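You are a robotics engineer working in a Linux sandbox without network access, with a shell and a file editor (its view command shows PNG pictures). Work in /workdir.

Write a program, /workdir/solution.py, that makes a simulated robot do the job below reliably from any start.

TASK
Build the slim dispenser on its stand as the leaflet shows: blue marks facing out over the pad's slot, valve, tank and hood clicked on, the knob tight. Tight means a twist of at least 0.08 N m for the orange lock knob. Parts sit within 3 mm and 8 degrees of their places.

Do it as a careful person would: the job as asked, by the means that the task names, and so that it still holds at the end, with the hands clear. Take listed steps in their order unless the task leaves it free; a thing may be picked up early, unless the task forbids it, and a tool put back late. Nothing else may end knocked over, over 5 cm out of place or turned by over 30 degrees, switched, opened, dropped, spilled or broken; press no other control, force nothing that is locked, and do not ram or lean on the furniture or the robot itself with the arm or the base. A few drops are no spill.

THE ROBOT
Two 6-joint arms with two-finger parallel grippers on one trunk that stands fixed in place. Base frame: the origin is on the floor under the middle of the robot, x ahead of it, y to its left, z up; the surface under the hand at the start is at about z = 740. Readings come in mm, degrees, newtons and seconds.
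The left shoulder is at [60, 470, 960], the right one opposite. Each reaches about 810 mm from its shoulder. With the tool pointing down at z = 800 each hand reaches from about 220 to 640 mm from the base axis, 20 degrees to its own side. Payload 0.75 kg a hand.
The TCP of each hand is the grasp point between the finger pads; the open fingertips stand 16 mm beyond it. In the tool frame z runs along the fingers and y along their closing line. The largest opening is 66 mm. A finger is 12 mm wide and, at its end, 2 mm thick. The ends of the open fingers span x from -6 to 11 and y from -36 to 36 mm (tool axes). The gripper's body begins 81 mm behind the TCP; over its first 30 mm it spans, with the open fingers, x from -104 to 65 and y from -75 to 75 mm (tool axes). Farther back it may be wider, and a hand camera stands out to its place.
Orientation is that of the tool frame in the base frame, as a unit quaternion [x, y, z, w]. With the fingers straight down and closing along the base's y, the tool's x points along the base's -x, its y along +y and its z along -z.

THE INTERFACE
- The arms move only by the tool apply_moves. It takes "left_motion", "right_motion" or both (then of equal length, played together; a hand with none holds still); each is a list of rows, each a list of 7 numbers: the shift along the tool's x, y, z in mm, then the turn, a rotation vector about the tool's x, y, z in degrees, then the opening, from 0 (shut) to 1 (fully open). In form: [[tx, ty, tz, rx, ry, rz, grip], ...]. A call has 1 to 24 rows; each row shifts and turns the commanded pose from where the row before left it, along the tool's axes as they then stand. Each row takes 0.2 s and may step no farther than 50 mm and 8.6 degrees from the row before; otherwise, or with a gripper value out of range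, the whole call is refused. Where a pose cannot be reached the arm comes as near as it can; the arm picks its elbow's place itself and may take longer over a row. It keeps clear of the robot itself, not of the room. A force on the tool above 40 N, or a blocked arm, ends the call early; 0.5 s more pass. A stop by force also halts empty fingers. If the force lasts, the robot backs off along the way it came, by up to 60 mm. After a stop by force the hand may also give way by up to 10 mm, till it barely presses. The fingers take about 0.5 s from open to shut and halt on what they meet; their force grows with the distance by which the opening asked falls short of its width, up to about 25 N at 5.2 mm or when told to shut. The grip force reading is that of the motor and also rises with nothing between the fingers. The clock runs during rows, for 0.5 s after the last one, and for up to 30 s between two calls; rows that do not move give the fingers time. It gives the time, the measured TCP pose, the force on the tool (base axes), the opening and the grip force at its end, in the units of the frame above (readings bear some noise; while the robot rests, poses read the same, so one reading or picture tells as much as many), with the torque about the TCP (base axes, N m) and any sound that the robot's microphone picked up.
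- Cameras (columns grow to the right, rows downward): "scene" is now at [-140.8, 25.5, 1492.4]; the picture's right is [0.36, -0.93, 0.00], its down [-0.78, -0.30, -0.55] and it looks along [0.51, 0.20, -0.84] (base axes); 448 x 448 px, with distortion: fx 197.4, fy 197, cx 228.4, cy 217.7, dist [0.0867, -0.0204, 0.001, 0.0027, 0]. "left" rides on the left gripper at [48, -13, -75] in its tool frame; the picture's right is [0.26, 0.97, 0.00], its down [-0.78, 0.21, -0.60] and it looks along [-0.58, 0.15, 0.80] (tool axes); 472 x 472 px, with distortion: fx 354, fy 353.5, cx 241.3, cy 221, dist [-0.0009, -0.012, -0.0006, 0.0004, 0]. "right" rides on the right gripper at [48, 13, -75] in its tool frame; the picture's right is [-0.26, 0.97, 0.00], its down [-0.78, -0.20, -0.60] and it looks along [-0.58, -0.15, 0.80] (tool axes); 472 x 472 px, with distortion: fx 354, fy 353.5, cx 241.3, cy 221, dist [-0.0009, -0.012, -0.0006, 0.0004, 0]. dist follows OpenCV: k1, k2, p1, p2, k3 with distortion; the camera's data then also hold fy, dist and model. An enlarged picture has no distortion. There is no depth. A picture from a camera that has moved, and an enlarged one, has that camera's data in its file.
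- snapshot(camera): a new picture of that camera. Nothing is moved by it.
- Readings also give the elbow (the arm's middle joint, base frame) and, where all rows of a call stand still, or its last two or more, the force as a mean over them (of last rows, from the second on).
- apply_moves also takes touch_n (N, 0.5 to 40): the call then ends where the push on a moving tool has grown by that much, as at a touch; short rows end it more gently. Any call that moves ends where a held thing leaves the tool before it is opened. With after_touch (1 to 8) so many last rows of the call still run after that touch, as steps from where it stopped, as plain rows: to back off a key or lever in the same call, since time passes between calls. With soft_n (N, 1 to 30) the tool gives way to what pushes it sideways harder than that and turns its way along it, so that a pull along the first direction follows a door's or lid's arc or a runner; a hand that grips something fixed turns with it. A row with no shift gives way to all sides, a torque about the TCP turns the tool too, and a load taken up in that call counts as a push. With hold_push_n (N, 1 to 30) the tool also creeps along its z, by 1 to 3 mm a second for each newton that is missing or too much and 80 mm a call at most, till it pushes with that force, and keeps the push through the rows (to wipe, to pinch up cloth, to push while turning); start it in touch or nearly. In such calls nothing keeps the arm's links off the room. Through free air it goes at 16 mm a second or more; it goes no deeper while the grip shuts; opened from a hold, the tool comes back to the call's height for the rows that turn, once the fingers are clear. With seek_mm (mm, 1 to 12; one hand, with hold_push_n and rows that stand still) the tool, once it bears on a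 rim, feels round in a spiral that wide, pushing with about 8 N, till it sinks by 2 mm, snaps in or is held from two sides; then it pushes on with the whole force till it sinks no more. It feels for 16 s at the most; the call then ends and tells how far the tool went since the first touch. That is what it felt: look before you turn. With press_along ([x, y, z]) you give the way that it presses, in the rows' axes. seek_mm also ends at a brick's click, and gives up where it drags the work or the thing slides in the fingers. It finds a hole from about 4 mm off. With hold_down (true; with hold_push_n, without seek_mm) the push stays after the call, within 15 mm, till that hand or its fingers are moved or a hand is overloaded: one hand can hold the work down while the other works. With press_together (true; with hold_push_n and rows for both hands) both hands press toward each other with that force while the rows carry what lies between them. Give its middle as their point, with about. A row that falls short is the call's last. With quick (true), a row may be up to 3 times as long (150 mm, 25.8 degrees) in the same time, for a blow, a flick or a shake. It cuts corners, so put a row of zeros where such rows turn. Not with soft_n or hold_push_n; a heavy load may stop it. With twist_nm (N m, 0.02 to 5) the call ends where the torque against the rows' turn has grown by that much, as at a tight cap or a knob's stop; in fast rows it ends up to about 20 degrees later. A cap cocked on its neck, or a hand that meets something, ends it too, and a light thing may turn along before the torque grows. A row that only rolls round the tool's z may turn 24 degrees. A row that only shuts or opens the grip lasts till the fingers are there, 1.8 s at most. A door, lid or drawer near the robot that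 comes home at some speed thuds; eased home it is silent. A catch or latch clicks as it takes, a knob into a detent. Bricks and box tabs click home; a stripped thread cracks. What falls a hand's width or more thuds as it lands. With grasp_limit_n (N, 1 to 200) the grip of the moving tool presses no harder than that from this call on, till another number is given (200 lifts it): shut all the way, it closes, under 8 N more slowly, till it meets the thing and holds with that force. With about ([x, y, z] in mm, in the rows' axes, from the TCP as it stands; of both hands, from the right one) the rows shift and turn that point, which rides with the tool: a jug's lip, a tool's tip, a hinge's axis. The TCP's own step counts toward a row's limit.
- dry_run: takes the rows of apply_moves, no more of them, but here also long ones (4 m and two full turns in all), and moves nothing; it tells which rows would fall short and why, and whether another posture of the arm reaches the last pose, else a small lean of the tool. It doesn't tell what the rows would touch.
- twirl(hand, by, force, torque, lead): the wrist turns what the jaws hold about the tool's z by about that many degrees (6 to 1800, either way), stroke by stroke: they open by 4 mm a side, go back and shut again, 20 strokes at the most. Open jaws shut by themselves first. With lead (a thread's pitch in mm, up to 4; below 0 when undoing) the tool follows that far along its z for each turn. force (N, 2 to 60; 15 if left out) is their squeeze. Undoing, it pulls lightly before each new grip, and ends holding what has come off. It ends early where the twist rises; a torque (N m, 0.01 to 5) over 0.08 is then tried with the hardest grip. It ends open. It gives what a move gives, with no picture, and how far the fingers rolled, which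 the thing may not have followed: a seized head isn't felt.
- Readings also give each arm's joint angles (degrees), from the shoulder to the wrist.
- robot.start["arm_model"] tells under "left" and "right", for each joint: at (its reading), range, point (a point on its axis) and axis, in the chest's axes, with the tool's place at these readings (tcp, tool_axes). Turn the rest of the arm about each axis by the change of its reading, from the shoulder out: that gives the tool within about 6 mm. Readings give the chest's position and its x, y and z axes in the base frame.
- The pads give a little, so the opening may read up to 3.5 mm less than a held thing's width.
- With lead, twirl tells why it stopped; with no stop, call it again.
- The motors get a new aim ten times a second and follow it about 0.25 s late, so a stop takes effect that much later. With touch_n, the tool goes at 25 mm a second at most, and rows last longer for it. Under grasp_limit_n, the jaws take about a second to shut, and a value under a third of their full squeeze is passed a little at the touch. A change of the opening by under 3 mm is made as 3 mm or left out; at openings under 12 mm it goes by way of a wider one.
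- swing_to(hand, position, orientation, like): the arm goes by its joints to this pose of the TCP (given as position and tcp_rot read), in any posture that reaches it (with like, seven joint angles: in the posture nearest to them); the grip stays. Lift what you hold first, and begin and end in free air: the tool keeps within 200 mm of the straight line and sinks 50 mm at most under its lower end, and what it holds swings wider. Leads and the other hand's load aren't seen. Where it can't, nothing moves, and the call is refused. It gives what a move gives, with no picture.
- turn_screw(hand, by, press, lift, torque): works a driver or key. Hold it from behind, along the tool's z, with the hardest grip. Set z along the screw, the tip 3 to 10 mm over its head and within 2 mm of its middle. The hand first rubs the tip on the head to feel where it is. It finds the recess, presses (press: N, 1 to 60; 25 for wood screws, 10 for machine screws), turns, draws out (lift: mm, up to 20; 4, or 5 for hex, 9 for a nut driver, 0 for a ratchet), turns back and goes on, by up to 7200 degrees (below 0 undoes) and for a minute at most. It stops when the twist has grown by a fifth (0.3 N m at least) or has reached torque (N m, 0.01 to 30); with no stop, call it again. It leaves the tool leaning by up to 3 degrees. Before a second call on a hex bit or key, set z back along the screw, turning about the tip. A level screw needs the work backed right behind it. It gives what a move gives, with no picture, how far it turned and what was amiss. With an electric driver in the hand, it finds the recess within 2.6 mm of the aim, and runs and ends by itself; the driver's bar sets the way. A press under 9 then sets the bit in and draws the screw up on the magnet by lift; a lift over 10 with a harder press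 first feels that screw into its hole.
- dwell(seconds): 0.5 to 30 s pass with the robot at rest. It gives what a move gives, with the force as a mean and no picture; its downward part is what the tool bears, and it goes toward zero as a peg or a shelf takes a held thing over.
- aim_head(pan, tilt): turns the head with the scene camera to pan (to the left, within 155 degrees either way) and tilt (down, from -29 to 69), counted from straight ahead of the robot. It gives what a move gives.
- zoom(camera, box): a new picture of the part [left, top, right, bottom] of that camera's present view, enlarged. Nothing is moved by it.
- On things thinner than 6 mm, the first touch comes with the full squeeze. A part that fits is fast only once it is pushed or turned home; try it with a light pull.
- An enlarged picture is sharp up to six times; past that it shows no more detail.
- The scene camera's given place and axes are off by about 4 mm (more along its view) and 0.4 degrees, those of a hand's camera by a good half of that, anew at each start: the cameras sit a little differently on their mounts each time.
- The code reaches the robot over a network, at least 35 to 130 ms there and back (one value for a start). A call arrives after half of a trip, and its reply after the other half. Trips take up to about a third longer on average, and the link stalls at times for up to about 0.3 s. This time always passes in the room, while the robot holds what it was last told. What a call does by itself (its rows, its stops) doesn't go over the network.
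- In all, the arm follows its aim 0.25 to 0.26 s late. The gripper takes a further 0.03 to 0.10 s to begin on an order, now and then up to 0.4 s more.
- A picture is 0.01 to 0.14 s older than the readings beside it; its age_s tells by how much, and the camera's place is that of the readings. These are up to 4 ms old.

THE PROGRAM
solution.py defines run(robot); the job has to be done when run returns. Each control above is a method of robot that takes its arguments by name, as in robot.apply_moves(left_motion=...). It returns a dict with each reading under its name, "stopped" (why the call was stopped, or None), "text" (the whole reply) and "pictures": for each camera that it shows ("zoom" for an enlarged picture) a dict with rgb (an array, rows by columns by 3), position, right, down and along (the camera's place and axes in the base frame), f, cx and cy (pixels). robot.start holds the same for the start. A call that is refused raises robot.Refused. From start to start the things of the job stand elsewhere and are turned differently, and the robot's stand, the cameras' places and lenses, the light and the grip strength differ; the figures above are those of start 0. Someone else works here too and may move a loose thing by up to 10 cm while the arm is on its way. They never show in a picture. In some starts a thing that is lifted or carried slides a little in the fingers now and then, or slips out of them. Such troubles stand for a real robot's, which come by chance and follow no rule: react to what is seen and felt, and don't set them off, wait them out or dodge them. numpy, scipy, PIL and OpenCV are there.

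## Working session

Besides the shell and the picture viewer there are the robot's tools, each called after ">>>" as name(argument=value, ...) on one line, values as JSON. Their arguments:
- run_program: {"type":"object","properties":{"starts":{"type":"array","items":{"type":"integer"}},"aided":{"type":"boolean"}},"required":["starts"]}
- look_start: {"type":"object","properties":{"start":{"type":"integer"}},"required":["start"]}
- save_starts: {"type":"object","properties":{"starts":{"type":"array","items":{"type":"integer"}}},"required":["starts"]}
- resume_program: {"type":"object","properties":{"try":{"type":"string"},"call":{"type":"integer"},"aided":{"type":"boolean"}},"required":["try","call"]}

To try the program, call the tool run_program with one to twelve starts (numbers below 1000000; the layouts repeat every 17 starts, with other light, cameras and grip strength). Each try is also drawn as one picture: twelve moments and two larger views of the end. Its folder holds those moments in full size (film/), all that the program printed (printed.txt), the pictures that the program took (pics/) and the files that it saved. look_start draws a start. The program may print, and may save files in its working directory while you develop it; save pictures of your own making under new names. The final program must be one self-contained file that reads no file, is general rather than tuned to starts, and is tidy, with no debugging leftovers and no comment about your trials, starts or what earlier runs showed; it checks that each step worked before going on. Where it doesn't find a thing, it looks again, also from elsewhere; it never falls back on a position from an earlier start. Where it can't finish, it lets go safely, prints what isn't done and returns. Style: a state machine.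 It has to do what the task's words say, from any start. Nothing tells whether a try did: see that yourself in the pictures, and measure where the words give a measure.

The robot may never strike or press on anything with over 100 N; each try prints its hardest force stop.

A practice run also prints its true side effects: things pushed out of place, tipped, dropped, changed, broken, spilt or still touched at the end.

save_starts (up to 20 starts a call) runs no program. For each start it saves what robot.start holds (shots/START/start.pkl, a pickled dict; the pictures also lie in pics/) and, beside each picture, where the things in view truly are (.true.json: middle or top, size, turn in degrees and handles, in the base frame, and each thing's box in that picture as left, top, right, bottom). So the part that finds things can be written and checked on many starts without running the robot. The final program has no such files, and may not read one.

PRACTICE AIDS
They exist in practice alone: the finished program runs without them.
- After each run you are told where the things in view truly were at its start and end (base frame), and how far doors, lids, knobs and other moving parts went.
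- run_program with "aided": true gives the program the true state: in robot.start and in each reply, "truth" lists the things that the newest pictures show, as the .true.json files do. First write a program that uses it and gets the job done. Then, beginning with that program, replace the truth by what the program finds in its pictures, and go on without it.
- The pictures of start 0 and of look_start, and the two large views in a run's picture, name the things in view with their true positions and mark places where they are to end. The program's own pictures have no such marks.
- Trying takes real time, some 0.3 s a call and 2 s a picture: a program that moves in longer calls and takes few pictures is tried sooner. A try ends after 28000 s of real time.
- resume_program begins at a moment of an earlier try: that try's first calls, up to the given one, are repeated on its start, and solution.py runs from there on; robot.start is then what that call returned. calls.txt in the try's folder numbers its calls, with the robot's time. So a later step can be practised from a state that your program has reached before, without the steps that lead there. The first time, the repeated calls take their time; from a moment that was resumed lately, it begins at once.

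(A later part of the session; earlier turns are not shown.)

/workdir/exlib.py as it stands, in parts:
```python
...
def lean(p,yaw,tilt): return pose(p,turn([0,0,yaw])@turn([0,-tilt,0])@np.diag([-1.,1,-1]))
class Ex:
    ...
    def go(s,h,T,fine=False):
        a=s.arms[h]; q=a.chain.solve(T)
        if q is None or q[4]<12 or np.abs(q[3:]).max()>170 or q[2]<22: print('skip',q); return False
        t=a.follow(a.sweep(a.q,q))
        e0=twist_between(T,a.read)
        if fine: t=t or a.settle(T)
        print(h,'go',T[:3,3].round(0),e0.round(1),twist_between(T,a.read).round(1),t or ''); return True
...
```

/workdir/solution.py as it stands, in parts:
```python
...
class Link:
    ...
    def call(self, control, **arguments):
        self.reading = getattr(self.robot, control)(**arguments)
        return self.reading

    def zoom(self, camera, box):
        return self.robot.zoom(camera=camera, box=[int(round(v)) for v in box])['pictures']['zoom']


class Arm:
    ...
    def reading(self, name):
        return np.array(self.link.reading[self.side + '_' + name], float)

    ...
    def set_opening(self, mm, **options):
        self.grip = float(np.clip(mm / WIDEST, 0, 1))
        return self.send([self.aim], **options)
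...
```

View /tmp/a.png

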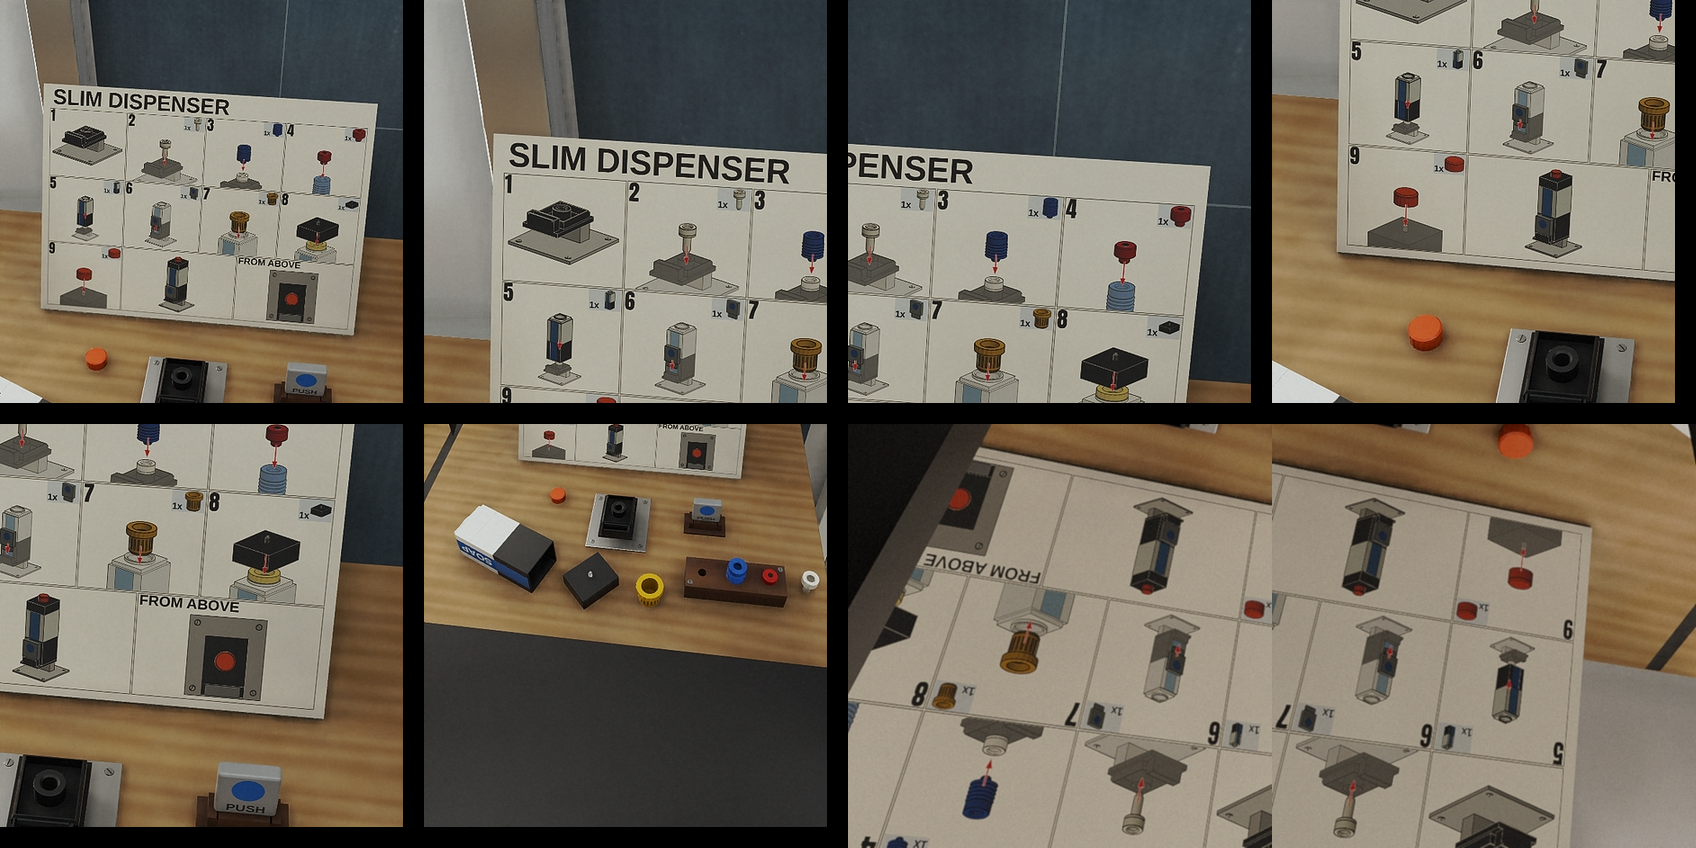

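View /tmp/b.png

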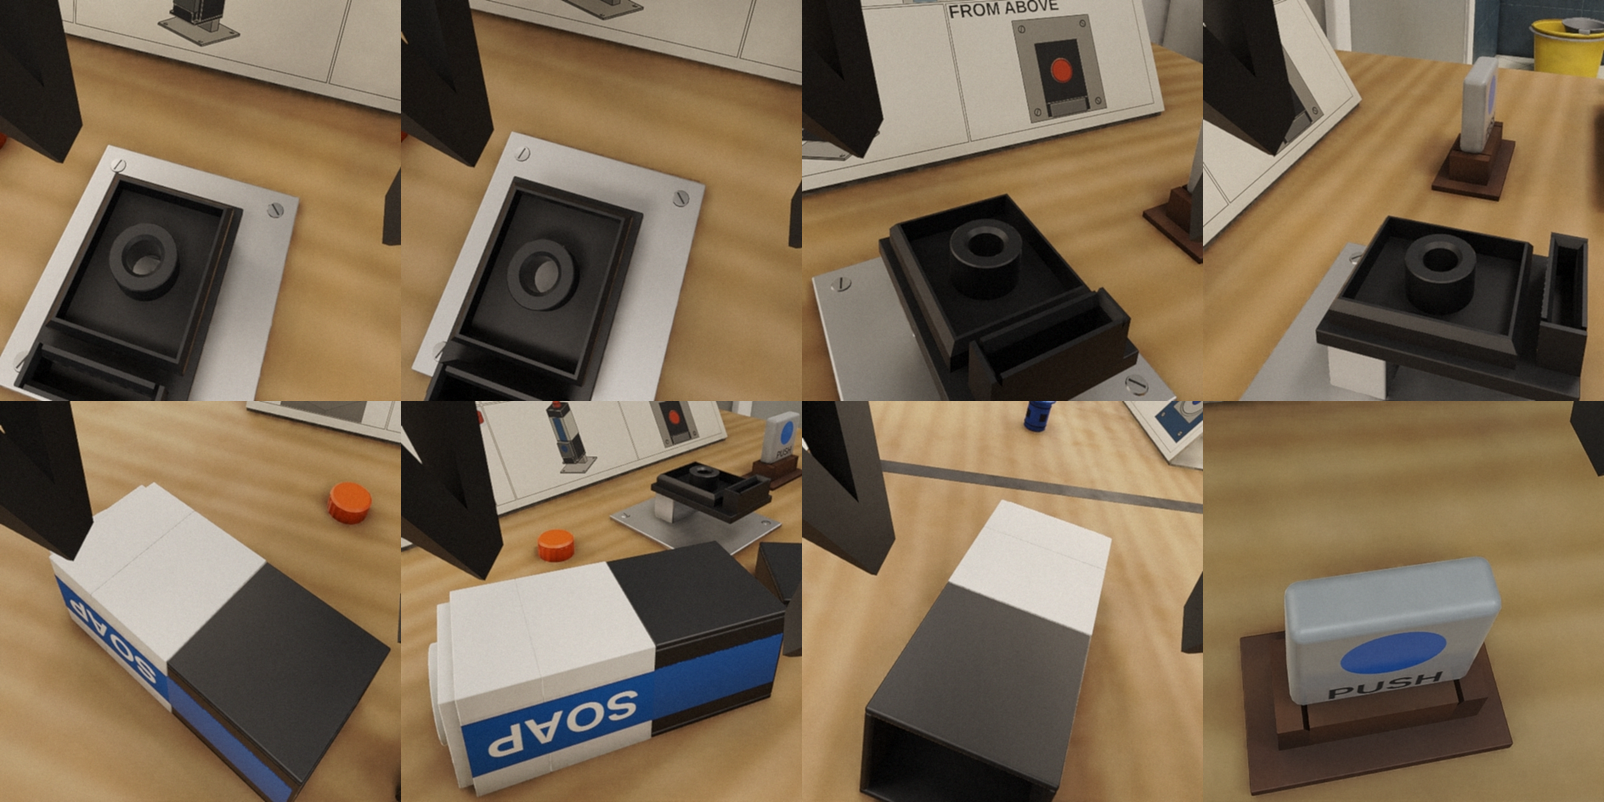

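```bash
cd /workdir; cat > ex6.py <<'EOF'
def run(robot):
    e=Ex(robot); L,R=e.arms['left'],e.arms['right']; out=dict(tiles=[],fingers=[],start={k:v for k,v in robot.start.items()})
    for h,sg in(('left',1),('right',-1)):
        a=e.arms[h]
        e.go(h,lean((380,sg*260,930),-sg*30,0))
        for w in (60,22):
            a.set_opening(w); z=e.link.zoom(h,[70,0,410,340]); out['fingers'].append((h,z,{k:v for k,v in e.link.reading.items() if k not in('pictures','truth')}))
        e.go(h,lean((290,sg*470,1050),0,0))
    r=e.link.call('aim_head',pan=6,tilt=48)
    s=robot.snapshot(camera='scene'); out['scene']=s['pictures']['scene']; out['truth']=s.get('truth')
    for v in (134,224):
        for u in (89,179,269): out['tiles'].append(e.link.zoom('scene',[u,v,u+90,v+90]))
    for t in out['tiles']: print(t['f'],t['cx'],t['cy'],t['position'],t['along'])
    pickle.dump(out,open('rec.pkl','wb'))
EOF
cat src/*.py exlib.py ex6.py > solution.py
```

```text
(no output)
```

>>> run_program(starts=[17,18], aided=true)

```text
start 17: the program ran to its end; ended at 14 s after 20 calls; force stops 0; side effects: none; picture: runs/008_start17/film.png
truly, at the start (base frame, mm): white nozzle middle [514.0, 60.0, 760.0], turned 84.0 degrees; blue pump middle [325.0, -100.0, 784.0], turned -90.0 degrees; grey push pad middle [435.0, -55.0, 775.0], turned -90.0 degrees; yellow strainer middle [294.0, 137.0, 758.0], turned -11.0 degrees; red valve middle [325.0, -150.0, 776.0], turned -90.0 degrees; dispenser tank body middle [354.0, 383.0, 768.0], turned -151.0 degrees; tank hood middle [438.0, 263.0, 757.0], turned 47.0 degrees; orange lock knob middle [500.0, 157.0, 747.0], turned 177.0 degrees; dispenser leaflet middle [639.0, 90.0, 873.0], turned -90.0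 degrees; blue cartridge middle [400.0, 570.0, 772.0], turned -90.0 degrees
truly, at the end (base frame, mm): white nozzle middle [514.0, 60.0, 760.0], turned 84.0 degrees; blue pump middle [325.0, -100.0, 784.0], turned -90.0 degrees; grey push pad middle [435.0, -55.0, 775.0], turned -90.0 degrees; yellow strainer middle [294.0, 137.0, 758.0], turned -11.0 degrees; red valve middle [325.0, -150.0, 776.0], turned -90.0 degrees; dispenser tank body middle [354.0, 383.0, 768.0], turned -151.0 degrees; tank hood middle [438.0, 263.0, 757.0], turned 47.0 degrees; orange lock knob middle [500.0, 157.0, 747.0], turned 177.0 degrees; blue cartridge middle [400.0, 570.0, 772.0], turned -90.0 degrees; chrome push cap middle [440.0, 740.0, 861.0], turned -90.0 degrees
left go [380. 260. 930.] [-0.8 -0.4  0.5 -0.2  0.1  0.2] [-0.8 -0.4  0.5 -0.2  0.1  0.2] 
left go [ 290.  470. 1050.] [ 0.8  0.8  0.5 -1.  -0.5  0. ] [ 0.8  0.8  0.5 -1.  -0.5  0. ] 
right go [ 380. -260.  930.] [-0.4  0.5 -0.8  0.4  0.2 -0.1] [-0.4  0.5 -0.8  0.4  0.2 -0.1] 
right go [ 290. -470. 1050.] [-3.  -1.9 -0.7  0.3  0.  -0.1] [-3.  -1.9 -0.7  0.3  0.  -0.1] 
1095.0 688.5 416.2 [-127.8    8.2 1503.8] [ 0.6647  0.0692 -0.7439]
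1087.4 245.8 415.4 [-127.8    8.2 1503.8] [ 0.6647  0.0692 -0.7439]
1096.0 -195.1 416.1 [-127.8    8.2 1503.8] [ 0.6647  0.0692 -0.7439]
1100.8 690.4 -30.7 [-127.8    8.2 1503.8] [ 0.6647  0.0692 -0.7439]
1087.4 245.8 -28.8 [-127.8    8.2 1503.8] [ 0.6647  0.0692 -0.7439]
1101.8 -196.7 -30.8 [-127.8    8.2 1503.8] [ 0.6647  0.0692 -0.7439]

start 18: the program ran to its end; ended at 14 s after 20 calls; force stops 0; side effects: none; picture: runs/008_start18/film.png
truly, at the start (base frame, mm): white nozzle middle [345.0, -232.0, 760.0], turned 177.0 degrees; blue pump middle [425.0, -200.0, 784.0], turned -90.0 degrees; grey push pad middle [535.0, -155.0, 775.0], turned -90.0 degrees; yellow strainer middle [549.0, -77.0, 758.0], turned -44.0 degrees; red valve middle [425.0, -250.0, 776.0], turned -90.0 degrees; dispenser tank body middle [422.0, 249.0, 768.0], turned 97.0 degrees; tank hood middle [537.0, 294.0, 757.0], turned 67.0 degrees; orange lock knob middle [393.0, 126.0, 747.0], turned -116.0 degrees; dispenser leaflet middle [695.0, 61.0, 873.0], turned -88.0 degrees
truly, at the end (base frame, mm): white nozzle middle [345.0, -232.0, 760.0], turned 177.0 degrees; blue pump middle [425.0, -200.0, 784.0], turned -90.0 degrees; grey push pad middle [535.0, -155.0, 775.0], turned -90.0 degrees; yellow strainer middle [549.0, -77.0, 758.0], turned -44.0 degrees; red valve middle [425.0, -250.0, 776.0], turned -90.0 degrees; dispenser tank body middle [422.0, 249.0, 768.0], turned 97.0 degrees; tank hood middle [537.0, 294.0, 757.0], turned 67.0 degrees; orange lock knob middle [393.0, 126.0, 747.0], turned -116.0 degrees; chrome push cap middle [540.0, 640.0, 861.0], turned -90.0 degrees; blue cartridge middle [500.0, 470.0, 772.0], turned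 -90.0 degrees
left go [380. 260. 930.] [ 1.4 -1.4 -2.5 -0.4  0.1  0.1] [ 1.4 -1.4 -2.5 -0.4  0.1  0.1] 
left go [ 290.  470. 1050.] [-2.6  3.5  0.8 -0.5 -0.5  0.2] [-2.6  3.5  0.8 -0.5 -0.5  0.2] 
right go [ 380. -260.  930.] [-0.6  0.4 -0.7 -0.1 -0.1  0.1] [-0.6  0.4 -0.7 -0.1 -0.1  0.1] 
right go [ 290. -470. 1050.] [-1.4  1.2  2.   1.  -0.2 -0.2] [-1.4  1.2  2.   1.  -0.2 -0.2] 
950.8 687.7 416.4 [-127.8    8.3 1503.9] [ 0.6646  0.07   -0.7439]
941.0 246.1 414.9 [-127.8    8.3 1503.9] [ 0.6646  0.07   -0.7439]
951.6 -194.3 416.4 [-127.8    8.3 1503.9] [ 0.6647  0.07   -0.7439]
956.6 689.9 -30.7 [-127.8    8.3 1503.9] [ 0.6647  0.07   -0.7439]
941.0 246.1 -27.9 [-127.8    8.3 1503.9] [ 0.6647  0.07   -0.7439]
957.4 -196.1 -30.7 [-127.8    8.3 1503.9] [ 0.6647  0.07   -0.7439]
```

>>> run_program(starts=[19,20,21,22,23,24,25,26], aided=true)

```text
start 19: the program ran to its end; ended at 14 s after 20 calls; force stops 0; side effects: none; picture: runs/009_start19/film.png
truly, at the start (base frame, mm): white nozzle middle [371.0, 28.0, 760.0], turned 140.0 degrees; blue pump middle [375.0, -150.0, 784.0], turned -90.0 degrees; grey push pad middle [485.0, -105.0, 775.0], turned -90.0 degrees; yellow strainer middle [548.0, -35.0, 758.0], turned 92.0 degrees; red valve middle [375.0, -200.0, 776.0], turned -90.0 degrees; dispenser tank body middle [491.0, 191.0, 768.0], turned 64.0 degrees; tank hood middle [577.0, 357.0, 757.0], turned -77.0 degrees; orange lock knob middle [370.0, 106.0, 747.0], turned 50.0 degrees; dispenser leaflet middle [695.0, 38.0, 873.0], turned -90.0 degrees
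truly, at the end (base frame, mm): white nozzle middle [371.0, 28.0, 760.0], turned 140.0 degrees; blue pump middle [375.0, -150.0, 784.0], turned -90.0 degrees; grey push pad middle [485.0, -105.0, 775.0], turned -90.0 degrees; yellow strainer middle [548.0, -35.0, 758.0], turned 92.0 degrees; red valve middle [375.0, -200.0, 776.0], turned -90.0 degrees; dispenser tank body middle [491.0, 191.0, 768.0], turned 64.0 degrees; tank hood middle [577.0, 357.0, 757.0], turned -77.0 degrees; orange lock knob middle [370.0, 106.0, 747.0], turned 50.0 degrees; blue cartridge middle [450.0, 520.0, 772.0], turned -90.0 degrees
left go [380. 260. 930.] [-0.8  1.1 -0.8 -0.2  0.1  0.6] [-0.8  1.1 -0.8 -0.2  0.1  0.6] 
left go [ 290.  470. 1050.] [ 1.7  0.9  1.6 -0.6 -0.5  0.2] [ 1.7  0.9  1.6 -0.6 -0.5  0.2] 
right go [ 380. -260.  930.] [-1.6  1.5 -1.4  0.6  0.3 -0.6] [-1.6  1.5 -1.4  0.6  0.3 -0.6] 
right go [ 290. -470. 1050.] [-2.2 -2.7  0.3  0.3 -0.3 -0.3] [-2.2 -2.7  0.3  0.3 -0.3 -0.3] 
988.0 687.3 416.1 [-127.9    8.4 1503.9] [ 0.6651  0.0703 -0.7434]
980.4 246.1 415.2 [-127.9    8.4 1503.9] [ 0.6651  0.0703 -0.7434]
988.9 -193.8 416.1 [-127.9    8.4 1503.9] [ 0.6651  0.0703 -0.7434]
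994.9 689.9 -30.6 [-127.9    8.4 1503.9] [ 0.6651  0.0703 -0.7434]
980.4 246.1 -28.4 [-127.9    8.4 1503.9] [ 0.6651  0.0703 -0.7434]
995.8 -196.1 -30.6 [-127.9    8.4 1503.9] [ 0.6651  0.0703 -0.7434]

start 20: the program ran to its end; ended at 14 s after 20 calls; force stops 0; side effects: none; picture: runs/009_start20/film.png
truly, at the start (base frame, mm): white nozzle middle [583.0, -214.0, 760.0], turned 34.0 degrees; blue pump middle [425.0, -200.0, 784.0], turned -90.0 degrees; grey push pad middle [535.0, -155.0, 775.0], turned -90.0 degrees; yellow strainer middle [414.0, -81.0, 758.0], turned 160.0 degrees; red valve middle [425.0, -250.0, 776.0], turned -90.0 degrees; dispenser tank body middle [376.0, 305.0, 768.0], turned -2.0 degrees; tank hood middle [507.0, 302.0, 757.0], turned 7.0 degrees; orange lock knob middle [357.0, 119.0, 747.0], turned 76.0 degrees
truly, at the end (base frame, mm): white nozzle middle [583.0, -214.0, 760.0], turned 34.0 degrees; blue pump middle [425.0, -200.0, 784.0], turned -90.0 degrees; grey push pad middle [535.0, -155.0, 775.0], turned -90.0 degrees; yellow strainer middle [414.0, -81.0, 758.0], turned 160.0 degrees; red valve middle [425.0, -250.0, 776.0], turned -90.0 degrees; dispenser tank body middle [376.0, 305.0, 768.0], turned -2.0 degrees; tank hood middle [507.0, 302.0, 757.0], turned 7.0 degrees; orange lock knob middle [357.0, 119.0, 747.0], turned 76.0 degrees; chrome push cap middle [540.0, 640.0, 861.0], turned -90.0 degrees; blue cartridge middle [500.0, 470.0, 772.0], turned -90.0 degrees
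left go [380. 260. 930.] [ 1.   0.3  1.1 -0.6  0.3  0.3] [ 1.   0.3  1.1 -0.6  0.3  0.3] 
left go [ 290.  470. 1050.] [-1.   0.  -1.6 -0.7  0.2  0.5] [-1.   0.  -1.6 -0.7  0.2  0.5] 
right go [ 380. -260.  930.] [-1.1  1.3 -2.4  0.2  0.5 -0.3] [-1.1  1.3 -2.4  0.2  0.5 -0.3] 
right go [ 290. -470. 1050.] [-3.  -1.8  1.2  0.2 -0.3 -0.1] [-3.  -1.8  1.2  0.2 -0.3 -0.1] 
866.6 686.5 416.0 [-127.9    8.3 1503.9] [ 0.6654  0.0694 -0.7432]
856.0 245.9 414.5 [-127.9    8.3 1503.9] [ 0.6654  0.0694 -0.7432]
867.3 -193.0 416.0 [-127.9    8.3 1503.9] [ 0.6654  0.0694 -0.7432]
873.4 689.3 -30.7 [-127.9    8.3 1503.9] [ 0.6654  0.0694 -0.7432]
856.0 245.9 -27.4 [-127.9    8.3 1503.9] [ 0.6654  0.0694 -0.7432]
874.2 -195.5 -30.7 [-127.9    8.3 1503.9] [ 0.6654  0.0694 -0.7432]

start 21: the program ran to its end; ended at 15 s after 20 calls; force stops 0; side effects: none; picture: runs/009_start21/film.png
truly, at the start (base frame, mm): white nozzle middle [330.0, -211.0, 760.0], turned 49.0 degrees; blue pump middle [325.0, -100.0, 784.0], turned -90.0 degrees; grey push pad middle [435.0, -55.0, 775.0], turned -90.0 degrees; yellow strainer middle [293.0, 27.0, 758.0], turned -18.0 degrees; red valve middle [325.0, -150.0, 776.0], turned -90.0 degrees; dispenser tank body middle [340.0, 264.0, 768.0], turned 67.0 degrees; tank hood middle [306.0, 119.0, 757.0], turned 44.0 degrees; orange lock knob middle [465.0, 206.0, 747.0], turned -160.0 degrees; dispenser leaflet middle [639.0, 90.0, 873.0], turned -90.0 degrees
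truly, at the end (base frame, mm): white nozzle middle [330.0, -211.0, 760.0], turned 49.0 degrees; blue pump middle [325.0, -100.0, 784.0], turned -90.0 degrees; grey push pad middle [435.0, -55.0, 775.0], turned -90.0 degrees; yellow strainer middle [293.0, 27.0, 758.0], turned -18.0 degrees; red valve middle [325.0, -150.0, 776.0], turned -90.0 degrees; dispenser tank body middle [340.0, 264.0, 768.0], turned 67.0 degrees; tank hood middle [306.0, 119.0, 757.0], turned 44.0 degrees; orange lock knob middle [465.0, 206.0, 747.0], turned -160.0 degrees; blue cartridge middle [400.0, 570.0, 772.0], turned -90.0 degrees; chrome push cap middle [440.0, 740.0, 861.0], turned -90.0 degrees
left go [380. 260. 930.] [ 1.1  0.2  2.4 -0.5  0.4  0.3] [ 1.1  0.2  2.4 -0.5  0.4  0.3] 
left go [ 290.  470. 1050.] [-1.1  0.8 -3.8 -0.5  0.1  0.2] [-1.1  0.8 -3.8 -0.5  0.1  0.2] 
right go [ 380. -260.  930.] [ 0.4  1.6 -2.6 -0.2  0.3 -0.1] [ 0.4  1.6 -2.6 -0.2  0.3 -0.1] 
right go [ 290. -470. 1050.] [-0.3 -1.2  0.1  0.3 -0.6 -0.3] [-0.3 -1.2  0.1  0.3 -0.6 -0.3] 
1117.4 688.5 416.2 [-127.8    8.3 1504. ] [ 0.6658  0.0692 -0.743 ]
1109.6 246.1 415.3 [-127.8    8.3 1504. ] [ 0.6658  0.0692 -0.7429]
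1118.3 -195.1 416.2 [-127.8    8.3 1504. ] [ 0.6658  0.0692 -0.7429]
1123.3 690.4 -30.7 [-127.8    8.3 1504. ] [ 0.6658  0.0692 -0.7429]
1109.6 246.1 -28.8 [-127.8    8.3 1504. ] [ 0.6658  0.0692 -0.7429]
1124.2 -196.7 -30.7 [-127.8    8.3 1504. ] [ 0.6658  0.0692 -0.7429]

start 22: the program ran to its end; ended at 13 s after 20 calls; force stops 0; side effects: none; picture: runs/009_start22/film.png
truly, at the start (base frame, mm): white nozzle middle [510.0, -242.0, 760.0], turned 144.0 degrees; blue pump middle [425.0, -200.0, 784.0], turned -90.0 degrees; grey push pad middle [535.0, -155.0, 775.0], turned -90.0 degrees; yellow strainer middle [701.0, 288.0, 758.0], turned 122.0 degrees; red valve middle [425.0, -250.0, 776.0], turned -90.0 degrees; dispenser tank body middle [387.0, 56.0, 768.0], turned -179.0 degrees; tank hood middle [405.0, 367.0, 757.0], turned 54.0 degrees; orange lock knob middle [513.0, 100.0, 747.0], turned 19.0 degrees; dispenser leaflet middle [700.0, 9.0, 873.0], turned -95.0 degrees
truly, at the end (base frame, mm): white nozzle middle [510.0, -242.0, 760.0], turned 144.0 degrees; blue pump middle [425.0, -200.0, 784.0], turned -90.0 degrees; grey push pad middle [535.0, -155.0, 775.0], turned -90.0 degrees; yellow strainer middle [701.0, 288.0, 758.0], turned 122.0 degrees; red valve middle [425.0, -250.0, 776.0], turned -90.0 degrees; dispenser tank body middle [387.0, 56.0, 768.0], turned -179.0 degrees; tank hood middle [405.0, 367.0, 757.0], turned 54.0 degrees; orange lock knob middle [513.0, 100.0, 747.0], turned 19.0 degrees; blue cartridge middle [500.0, 470.0, 772.0], turned -90.0 degrees; chrome push cap middle [540.0, 640.0, 861.0], turned -90.0 degrees
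left go [380. 260. 930.] [-1.6  1.3 -0.5 -0.6  0.   0.1] [-1.6  1.3 -0.5 -0.6  0.   0.1] 
left go [ 290.  470. 1050.] [ 0.6  1.2  1.2 -0.6  0.   0. ] [ 0.6  1.2  1.2 -0.6  0.   0. ] 
right go [ 380. -260.  930.] [-1.9  3.  -2.7 -0.2  0.2  0. ] [-1.9  3.  -2.7 -0.2  0.2  0. ] 
right go [ 290. -470. 1050.] [-1.2 -2.1  4.1  0.1 -0.6 -0.3] [-1.2 -2.1  4.1  0.1 -0.6 -0.3] 
876.2 686.5 416.0 [-127.8    8.5 1504. ] [ 0.6657  0.071  -0.7428]
866.3 246.1 414.6 [-127.8    8.5 1504. ] [ 0.6657  0.071  -0.7428]
877.0 -193.1 416.0 [-127.8    8.5 1504. ] [ 0.6657  0.071  -0.7428]
883.2 689.3 -30.7 [-127.8    8.5 1504. ] [ 0.6657  0.071  -0.7428]
866.3 246.1 -27.5 [-127.8    8.5 1504. ] [ 0.6657  0.071  -0.7428]
884.0 -195.7 -30.7 [-127.8    8.5 1504. ] [ 0.6657  0.071  -0.7428]

start 23: the program ran to its end; ended at 14 s after 20 calls; force stops 0; side effects: none; picture: runs/009_start23/film.png
truly, at the start (base frame, mm): white nozzle middle [253.0, 210.0, 760.0], turned -94.0 degrees; blue pump middle [325.0, -100.0, 784.0], turned -90.0 degrees; grey push pad middle [435.0, -55.0, 775.0], turned -90.0 degrees; yellow strainer middle [500.0, 15.0, 758.0], turned 102.0 degrees; red valve middle [325.0, -150.0, 776.0], turned -90.0 degrees; dispenser tank body middle [282.0, 368.0, 768.0], turned 73.0 degrees; tank hood middle [336.0, 216.0, 757.0], turned -122.0 degrees; orange lock knob middle [321.0, 37.0, 747.0], turned -151.0 degrees; dispenser leaflet middle [639.0, 90.0, 873.0], turned -90.0 degrees; blue cartridge middle [400.0, 570.0, 772.0], turned -90.0 degrees
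truly, at the end (base frame, mm): white nozzle middle [253.0, 210.0, 760.0], turned -94.0 degrees; blue pump middle [325.0, -100.0, 784.0], turned -90.0 degrees; grey push pad middle [435.0, -55.0, 775.0], turned -90.0 degrees; yellow strainer middle [500.0, 15.0, 758.0], turned 102.0 degrees; red valve middle [325.0, -150.0, 776.0], turned -90.0 degrees; dispenser tank body middle [282.0, 368.0, 768.0], turned 73.0 degrees; tank hood middle [336.0, 216.0, 757.0], turned -122.0 degrees; orange lock knob middle [321.0, 37.0, 747.0], turned -151.0 degrees; blue cartridge middle [400.0, 570.0, 772.0], turned -90.0 degrees; chrome push cap middle [440.0, 740.0, 861.0], turned -90.0 degrees
left go [380. 260. 930.] [ 0.1 -0.3 -1.4  0.5  0.1  0.3] [ 0.1 -0.3 -1.4  0.5  0.1  0.3] 
left go [ 290.  470. 1050.] [-2.7  0.5  2.5 -0.5 -0.6  0.1] [-2.7  0.5  2.5 -0.5 -0.6  0.1] 
right go [ 380. -260.  930.] [-0.9 -0.9 -1.   0.1 -0.1  0. ] [-0.9 -0.9 -1.   0.1 -0.1  0. ] 
right go [ 290. -470. 1050.] [-0.3 -1.6 -0.2  0.3 -0.2 -0.1] [-0.3 -1.6 -0.2  0.3 -0.2 -0.1] 
865.1 686.3 416.0 [-127.8    8.4 1504. ] [ 0.6657  0.0705 -0.7429]
855.4 246.1 414.6 [-127.8    8.4 1504. ] [ 0.6657  0.0705 -0.7429]
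865.9 -192.6 416.0 [-127.8    8.4 1504. ] [ 0.6657  0.0705 -0.7429]
872.1 689.2 -30.7 [-127.8    8.4 1504. ] [ 0.6657  0.0705 -0.7429]
855.4 246.1 -27.5 [-127.8    8.4 1504. ] [ 0.6657  0.0705 -0.7429]
872.8 -195.3 -30.7 [-127.8    8.4 1504. ] [ 0.6657  0.0705 -0.7429]

start 24: the program ran to its end; ended at 13 s after 20 calls; force stops 0; side effects: none; picture: runs/009_start24/film.png
truly, at the start (base frame, mm): white nozzle middle [455.0, -85.0, 760.0], turned 122.0 degrees; blue pump middle [375.0, -50.0, 784.0], turned -90.0 degrees; grey push pad middle [485.0, -5.0, 775.0], turned -90.0 degrees; yellow strainer middle [508.0, 449.0, 758.0], turned -174.0 degrees; red valve middle [375.0, -100.0, 776.0], turned -90.0 degrees; dispenser tank body middle [367.0, 116.0, 768.0], turned -81.0 degrees; tank hood middle [349.0, 324.0, 757.0], turned -92.0 degrees; orange lock knob middle [290.0, 260.0, 747.0], turned -54.0 degrees; dispenser leaflet middle [657.0, 170.0, 873.0], turned -92.0 degrees
truly, at the end (base frame, mm): white nozzle middle [455.0, -85.0, 760.0], turned 122.0 degrees; blue pump middle [375.0, -50.0, 784.0], turned -90.0 degrees; grey push pad middle [485.0, -5.0, 775.0], turned -90.0 degrees; yellow strainer middle [508.0, 449.0, 758.0], turned -174.0 degrees; red valve middle [375.0, -100.0, 776.0], turned -90.0 degrees; dispenser tank body middle [367.0, 116.0, 768.0], turned -81.0 degrees; tank hood middle [349.0, 324.0, 757.0], turned -92.0 degrees; orange lock knob middle [290.0, 260.0, 747.0], turned -54.0 degrees; blue cartridge middle [450.0, 620.0, 772.0], turned -90.0 degrees; chrome push cap middle [490.0, 790.0, 861.0], turned -90.0 degrees
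left go [380. 260. 930.] [-0.6 -1.4 -1.9  0.   0.5  0.5] [-0.6 -1.4 -1.9  0.   0.5  0.5] 
left go [ 290.  470. 1050.] [-1.9  0.9  0.7 -0.2 -0.5 -0.1] [-1.9  0.9  0.7 -0.2 -0.5 -0.1] 
right go [ 380. -260.  930.] [-0.3  1.2  1.1  0.4  0.1 -0.7] [-0.3  1.2  1.1  0.4  0.1 -0.7] 
right go [ 290. -470. 1050.] [-1.7 -1.6 -0.4  0.7 -0.2  0.1] [-1.7 -1.6 -0.4  0.7 -0.2  0.1] 
955.6 687.8 416.4 [-127.9    8.1 1503.8] [ 0.6645  0.0687 -0.7441]
945.8 246.1 414.9 [-127.9    8.1 1503.8] [ 0.6645  0.0687 -0.7441]
956.5 -194.3 416.4 [-127.9    8.1 1503.8] [ 0.6645  0.0687 -0.7441]
961.4 689.9 -30.7 [-127.9    8.1 1503.8] [ 0.6645  0.0687 -0.7441]
945.8 246.1 -28.0 [-127.9    8.1 1503.8] [ 0.6645  0.0687 -0.7441]
961.4 -195.7 -30.7 [-127.9    8.1 1503.8] [ 0.6645  0.0687 -0.7441]

start 25: the program ran to its end; ended at 14 s after 20 calls; force stops 0; side effects: none; picture: runs/009_start25/film.png
truly, at the start (base frame, mm): white nozzle middle [282.0, -152.0, 760.0], turned -146.0 degrees; blue pump middle [325.0, -100.0, 784.0], turned -90.0 degrees; grey push pad middle [435.0, -55.0, 775.0], turned -90.0 degrees; yellow strainer middle [302.0, 195.0, 758.0], turned 159.0 degrees; red valve middle [325.0, -150.0, 776.0], turned -90.0 degrees; dispenser tank body middle [292.0, 76.0, 768.0], turned -15.0 degrees; tank hood middle [461.0, 192.0, 757.0], turned -180.0 degrees; orange lock knob middle [400.0, 227.0, 747.0], turned -161.0 degrees; dispenser leaflet middle [628.0, 104.0, 873.0], turned -88.0 degrees
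truly, at the end (base frame, mm): white nozzle middle [282.0, -152.0, 760.0], turned -146.0 degrees; blue pump middle [325.0, -100.0, 784.0], turned -90.0 degrees; grey push pad middle [435.0, -55.0, 775.0], turned -90.0 degrees; yellow strainer middle [302.0, 195.0, 758.0], turned 159.0 degrees; red valve middle [325.0, -150.0, 776.0], turned -90.0 degrees; dispenser tank body middle [292.0, 76.0, 768.0], turned -15.0 degrees; tank hood middle [461.0, 192.0, 757.0], turned -180.0 degrees; orange lock knob middle [400.0, 227.0, 747.0], turned -161.0 degrees; blue cartridge middle [400.0, 570.0, 772.0], turned -90.0 degrees; chrome push cap middle [440.0, 740.0, 861.0], turned -90.0 degrees
left go [380. 260. 930.] [-0.7 -1.2 -0.3 -0.4  0.5  0.5] [-0.7 -1.2 -0.3 -0.4  0.5  0.5] 
left go [ 290.  470. 1050.] [-1.8  0.9  1.5 -0.5  0.   0. ] [-1.8  0.9  1.5 -0.5  0.   0. ] 
right go [ 380. -260.  930.] [-0.2  0.   0.1 -0.2  0.2 -0.1] [-0.2  0.   0.1 -0.2  0.2 -0.1] 
right go [ 290. -470. 1050.] [-1.2 -0.4  1.   0.5 -0.1  0. ] [-1.2 -0.4  1.   0.5 -0.1  0. ] 
888.6 687.3 416.3 [-127.8    8.4 1504. ] [ 0.6658  0.0704 -0.7428]
877.2 246.1 414.5 [-127.8    8.4 1504. ] [ 0.6658  0.0704 -0.7428]
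888.6 -193.3 416.3 [-127.8    8.4 1504. ] [ 0.6658  0.0704 -0.7428]
894.9 689.8 -30.7 [-127.8    8.4 1504. ] [ 0.6658  0.0704 -0.7428]
877.2 246.1 -27.2 [-127.8    8.4 1504. ] [ 0.6658  0.0704 -0.7428]
895.7 -195.8 -30.7 [-127.8    8.4 1504. ] [ 0.6658  0.0704 -0.7428]

start 26: the program ran to its end; ended at 14 s after 20 calls; force stops 0; side effects: none; picture: runs/009_start26/film.png
truly, at the start (base frame, mm): white nozzle middle [439.0, -43.0, 760.0], turned -172.0 degrees; blue pump middle [375.0, -150.0, 784.0], turned -90.0 degrees; grey push pad middle [485.0, -105.0, 775.0], turned -90.0 degrees; yellow strainer middle [313.0, -133.0, 758.0], turned -160.0 degrees; red valve middle [375.0, -200.0, 776.0], turned -90.0 degrees; dispenser tank body middle [320.0, 21.0, 768.0], turned -67.0 degrees; tank hood middle [427.0, 176.0, 757.0], turned 107.0 degrees; orange lock knob middle [347.0, 181.0, 747.0], turned 20.0 degrees; dispenser leaflet middle [654.0, -47.0, 873.0], turned -88.0 degrees
truly, at the end (base frame, mm): white nozzle middle [439.0, -43.0, 760.0], turned -172.0 degrees; blue pump middle [375.0, -150.0, 784.0], turned -90.0 degrees; grey push pad middle [485.0, -105.0, 775.0], turned -90.0 degrees; yellow strainer middle [313.0, -133.0, 758.0], turned -160.0 degrees; red valve middle [375.0, -200.0, 776.0], turned -90.0 degrees; dispenser tank body middle [320.0, 21.0, 768.0], turned -67.0 degrees; tank hood middle [427.0, 176.0, 757.0], turned 107.0 degrees; orange lock knob middle [347.0, 181.0, 747.0], turned 20.0 degrees; blue cartridge middle [450.0, 520.0, 772.0], turned -90.0 degrees
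left go [380. 260. 930.] [ 0.9 -1.9 -0.8 -0.2  0.3  0.6] [ 0.9 -1.9 -0.8 -0.2  0.3  0.6] 
left go [ 290.  470. 1050.] [-2.1  1.1 -2.2 -0.6 -0.2  0.3] [-2.1  1.1 -2.2 -0.6 -0.2  0.3] 
right go [ 380. -260.  930.] [ 0.7  1.5 -1.8 -0.   0.1  0. ] [ 0.7  1.5 -1.8 -0.   0.1  0. ] 
right go [ 290. -470. 1050.] [-4.4 -3.1  3.2  0.2 -0.3  0. ] [-4.4 -3.1  3.2  0.2 -0.3  0. ] 
1112.6 688.5 416.2 [-127.8    8.4 1504. ] [ 0.6662  0.07   -0.7425]
1104.9 246.1 415.5 [-127.8    8.4 1504. ] [ 0.6662  0.07   -0.7425]
1113.6 -195.1 416.2 [-127.8    8.4 1504. ] [ 0.6662  0.07   -0.7425]
1118.5 690.4 -30.7 [-127.8    8.4 1504. ] [ 0.6662  0.07   -0.7425]
1104.9 246.1 -28.8 [-127.8    8.4 1504. ] [ 0.6662  0.07   -0.7425]
1119.4 -197.0 -30.7 [-127.8    8.4 1504. ] [ 0.6662  0.07   -0.7425]
```

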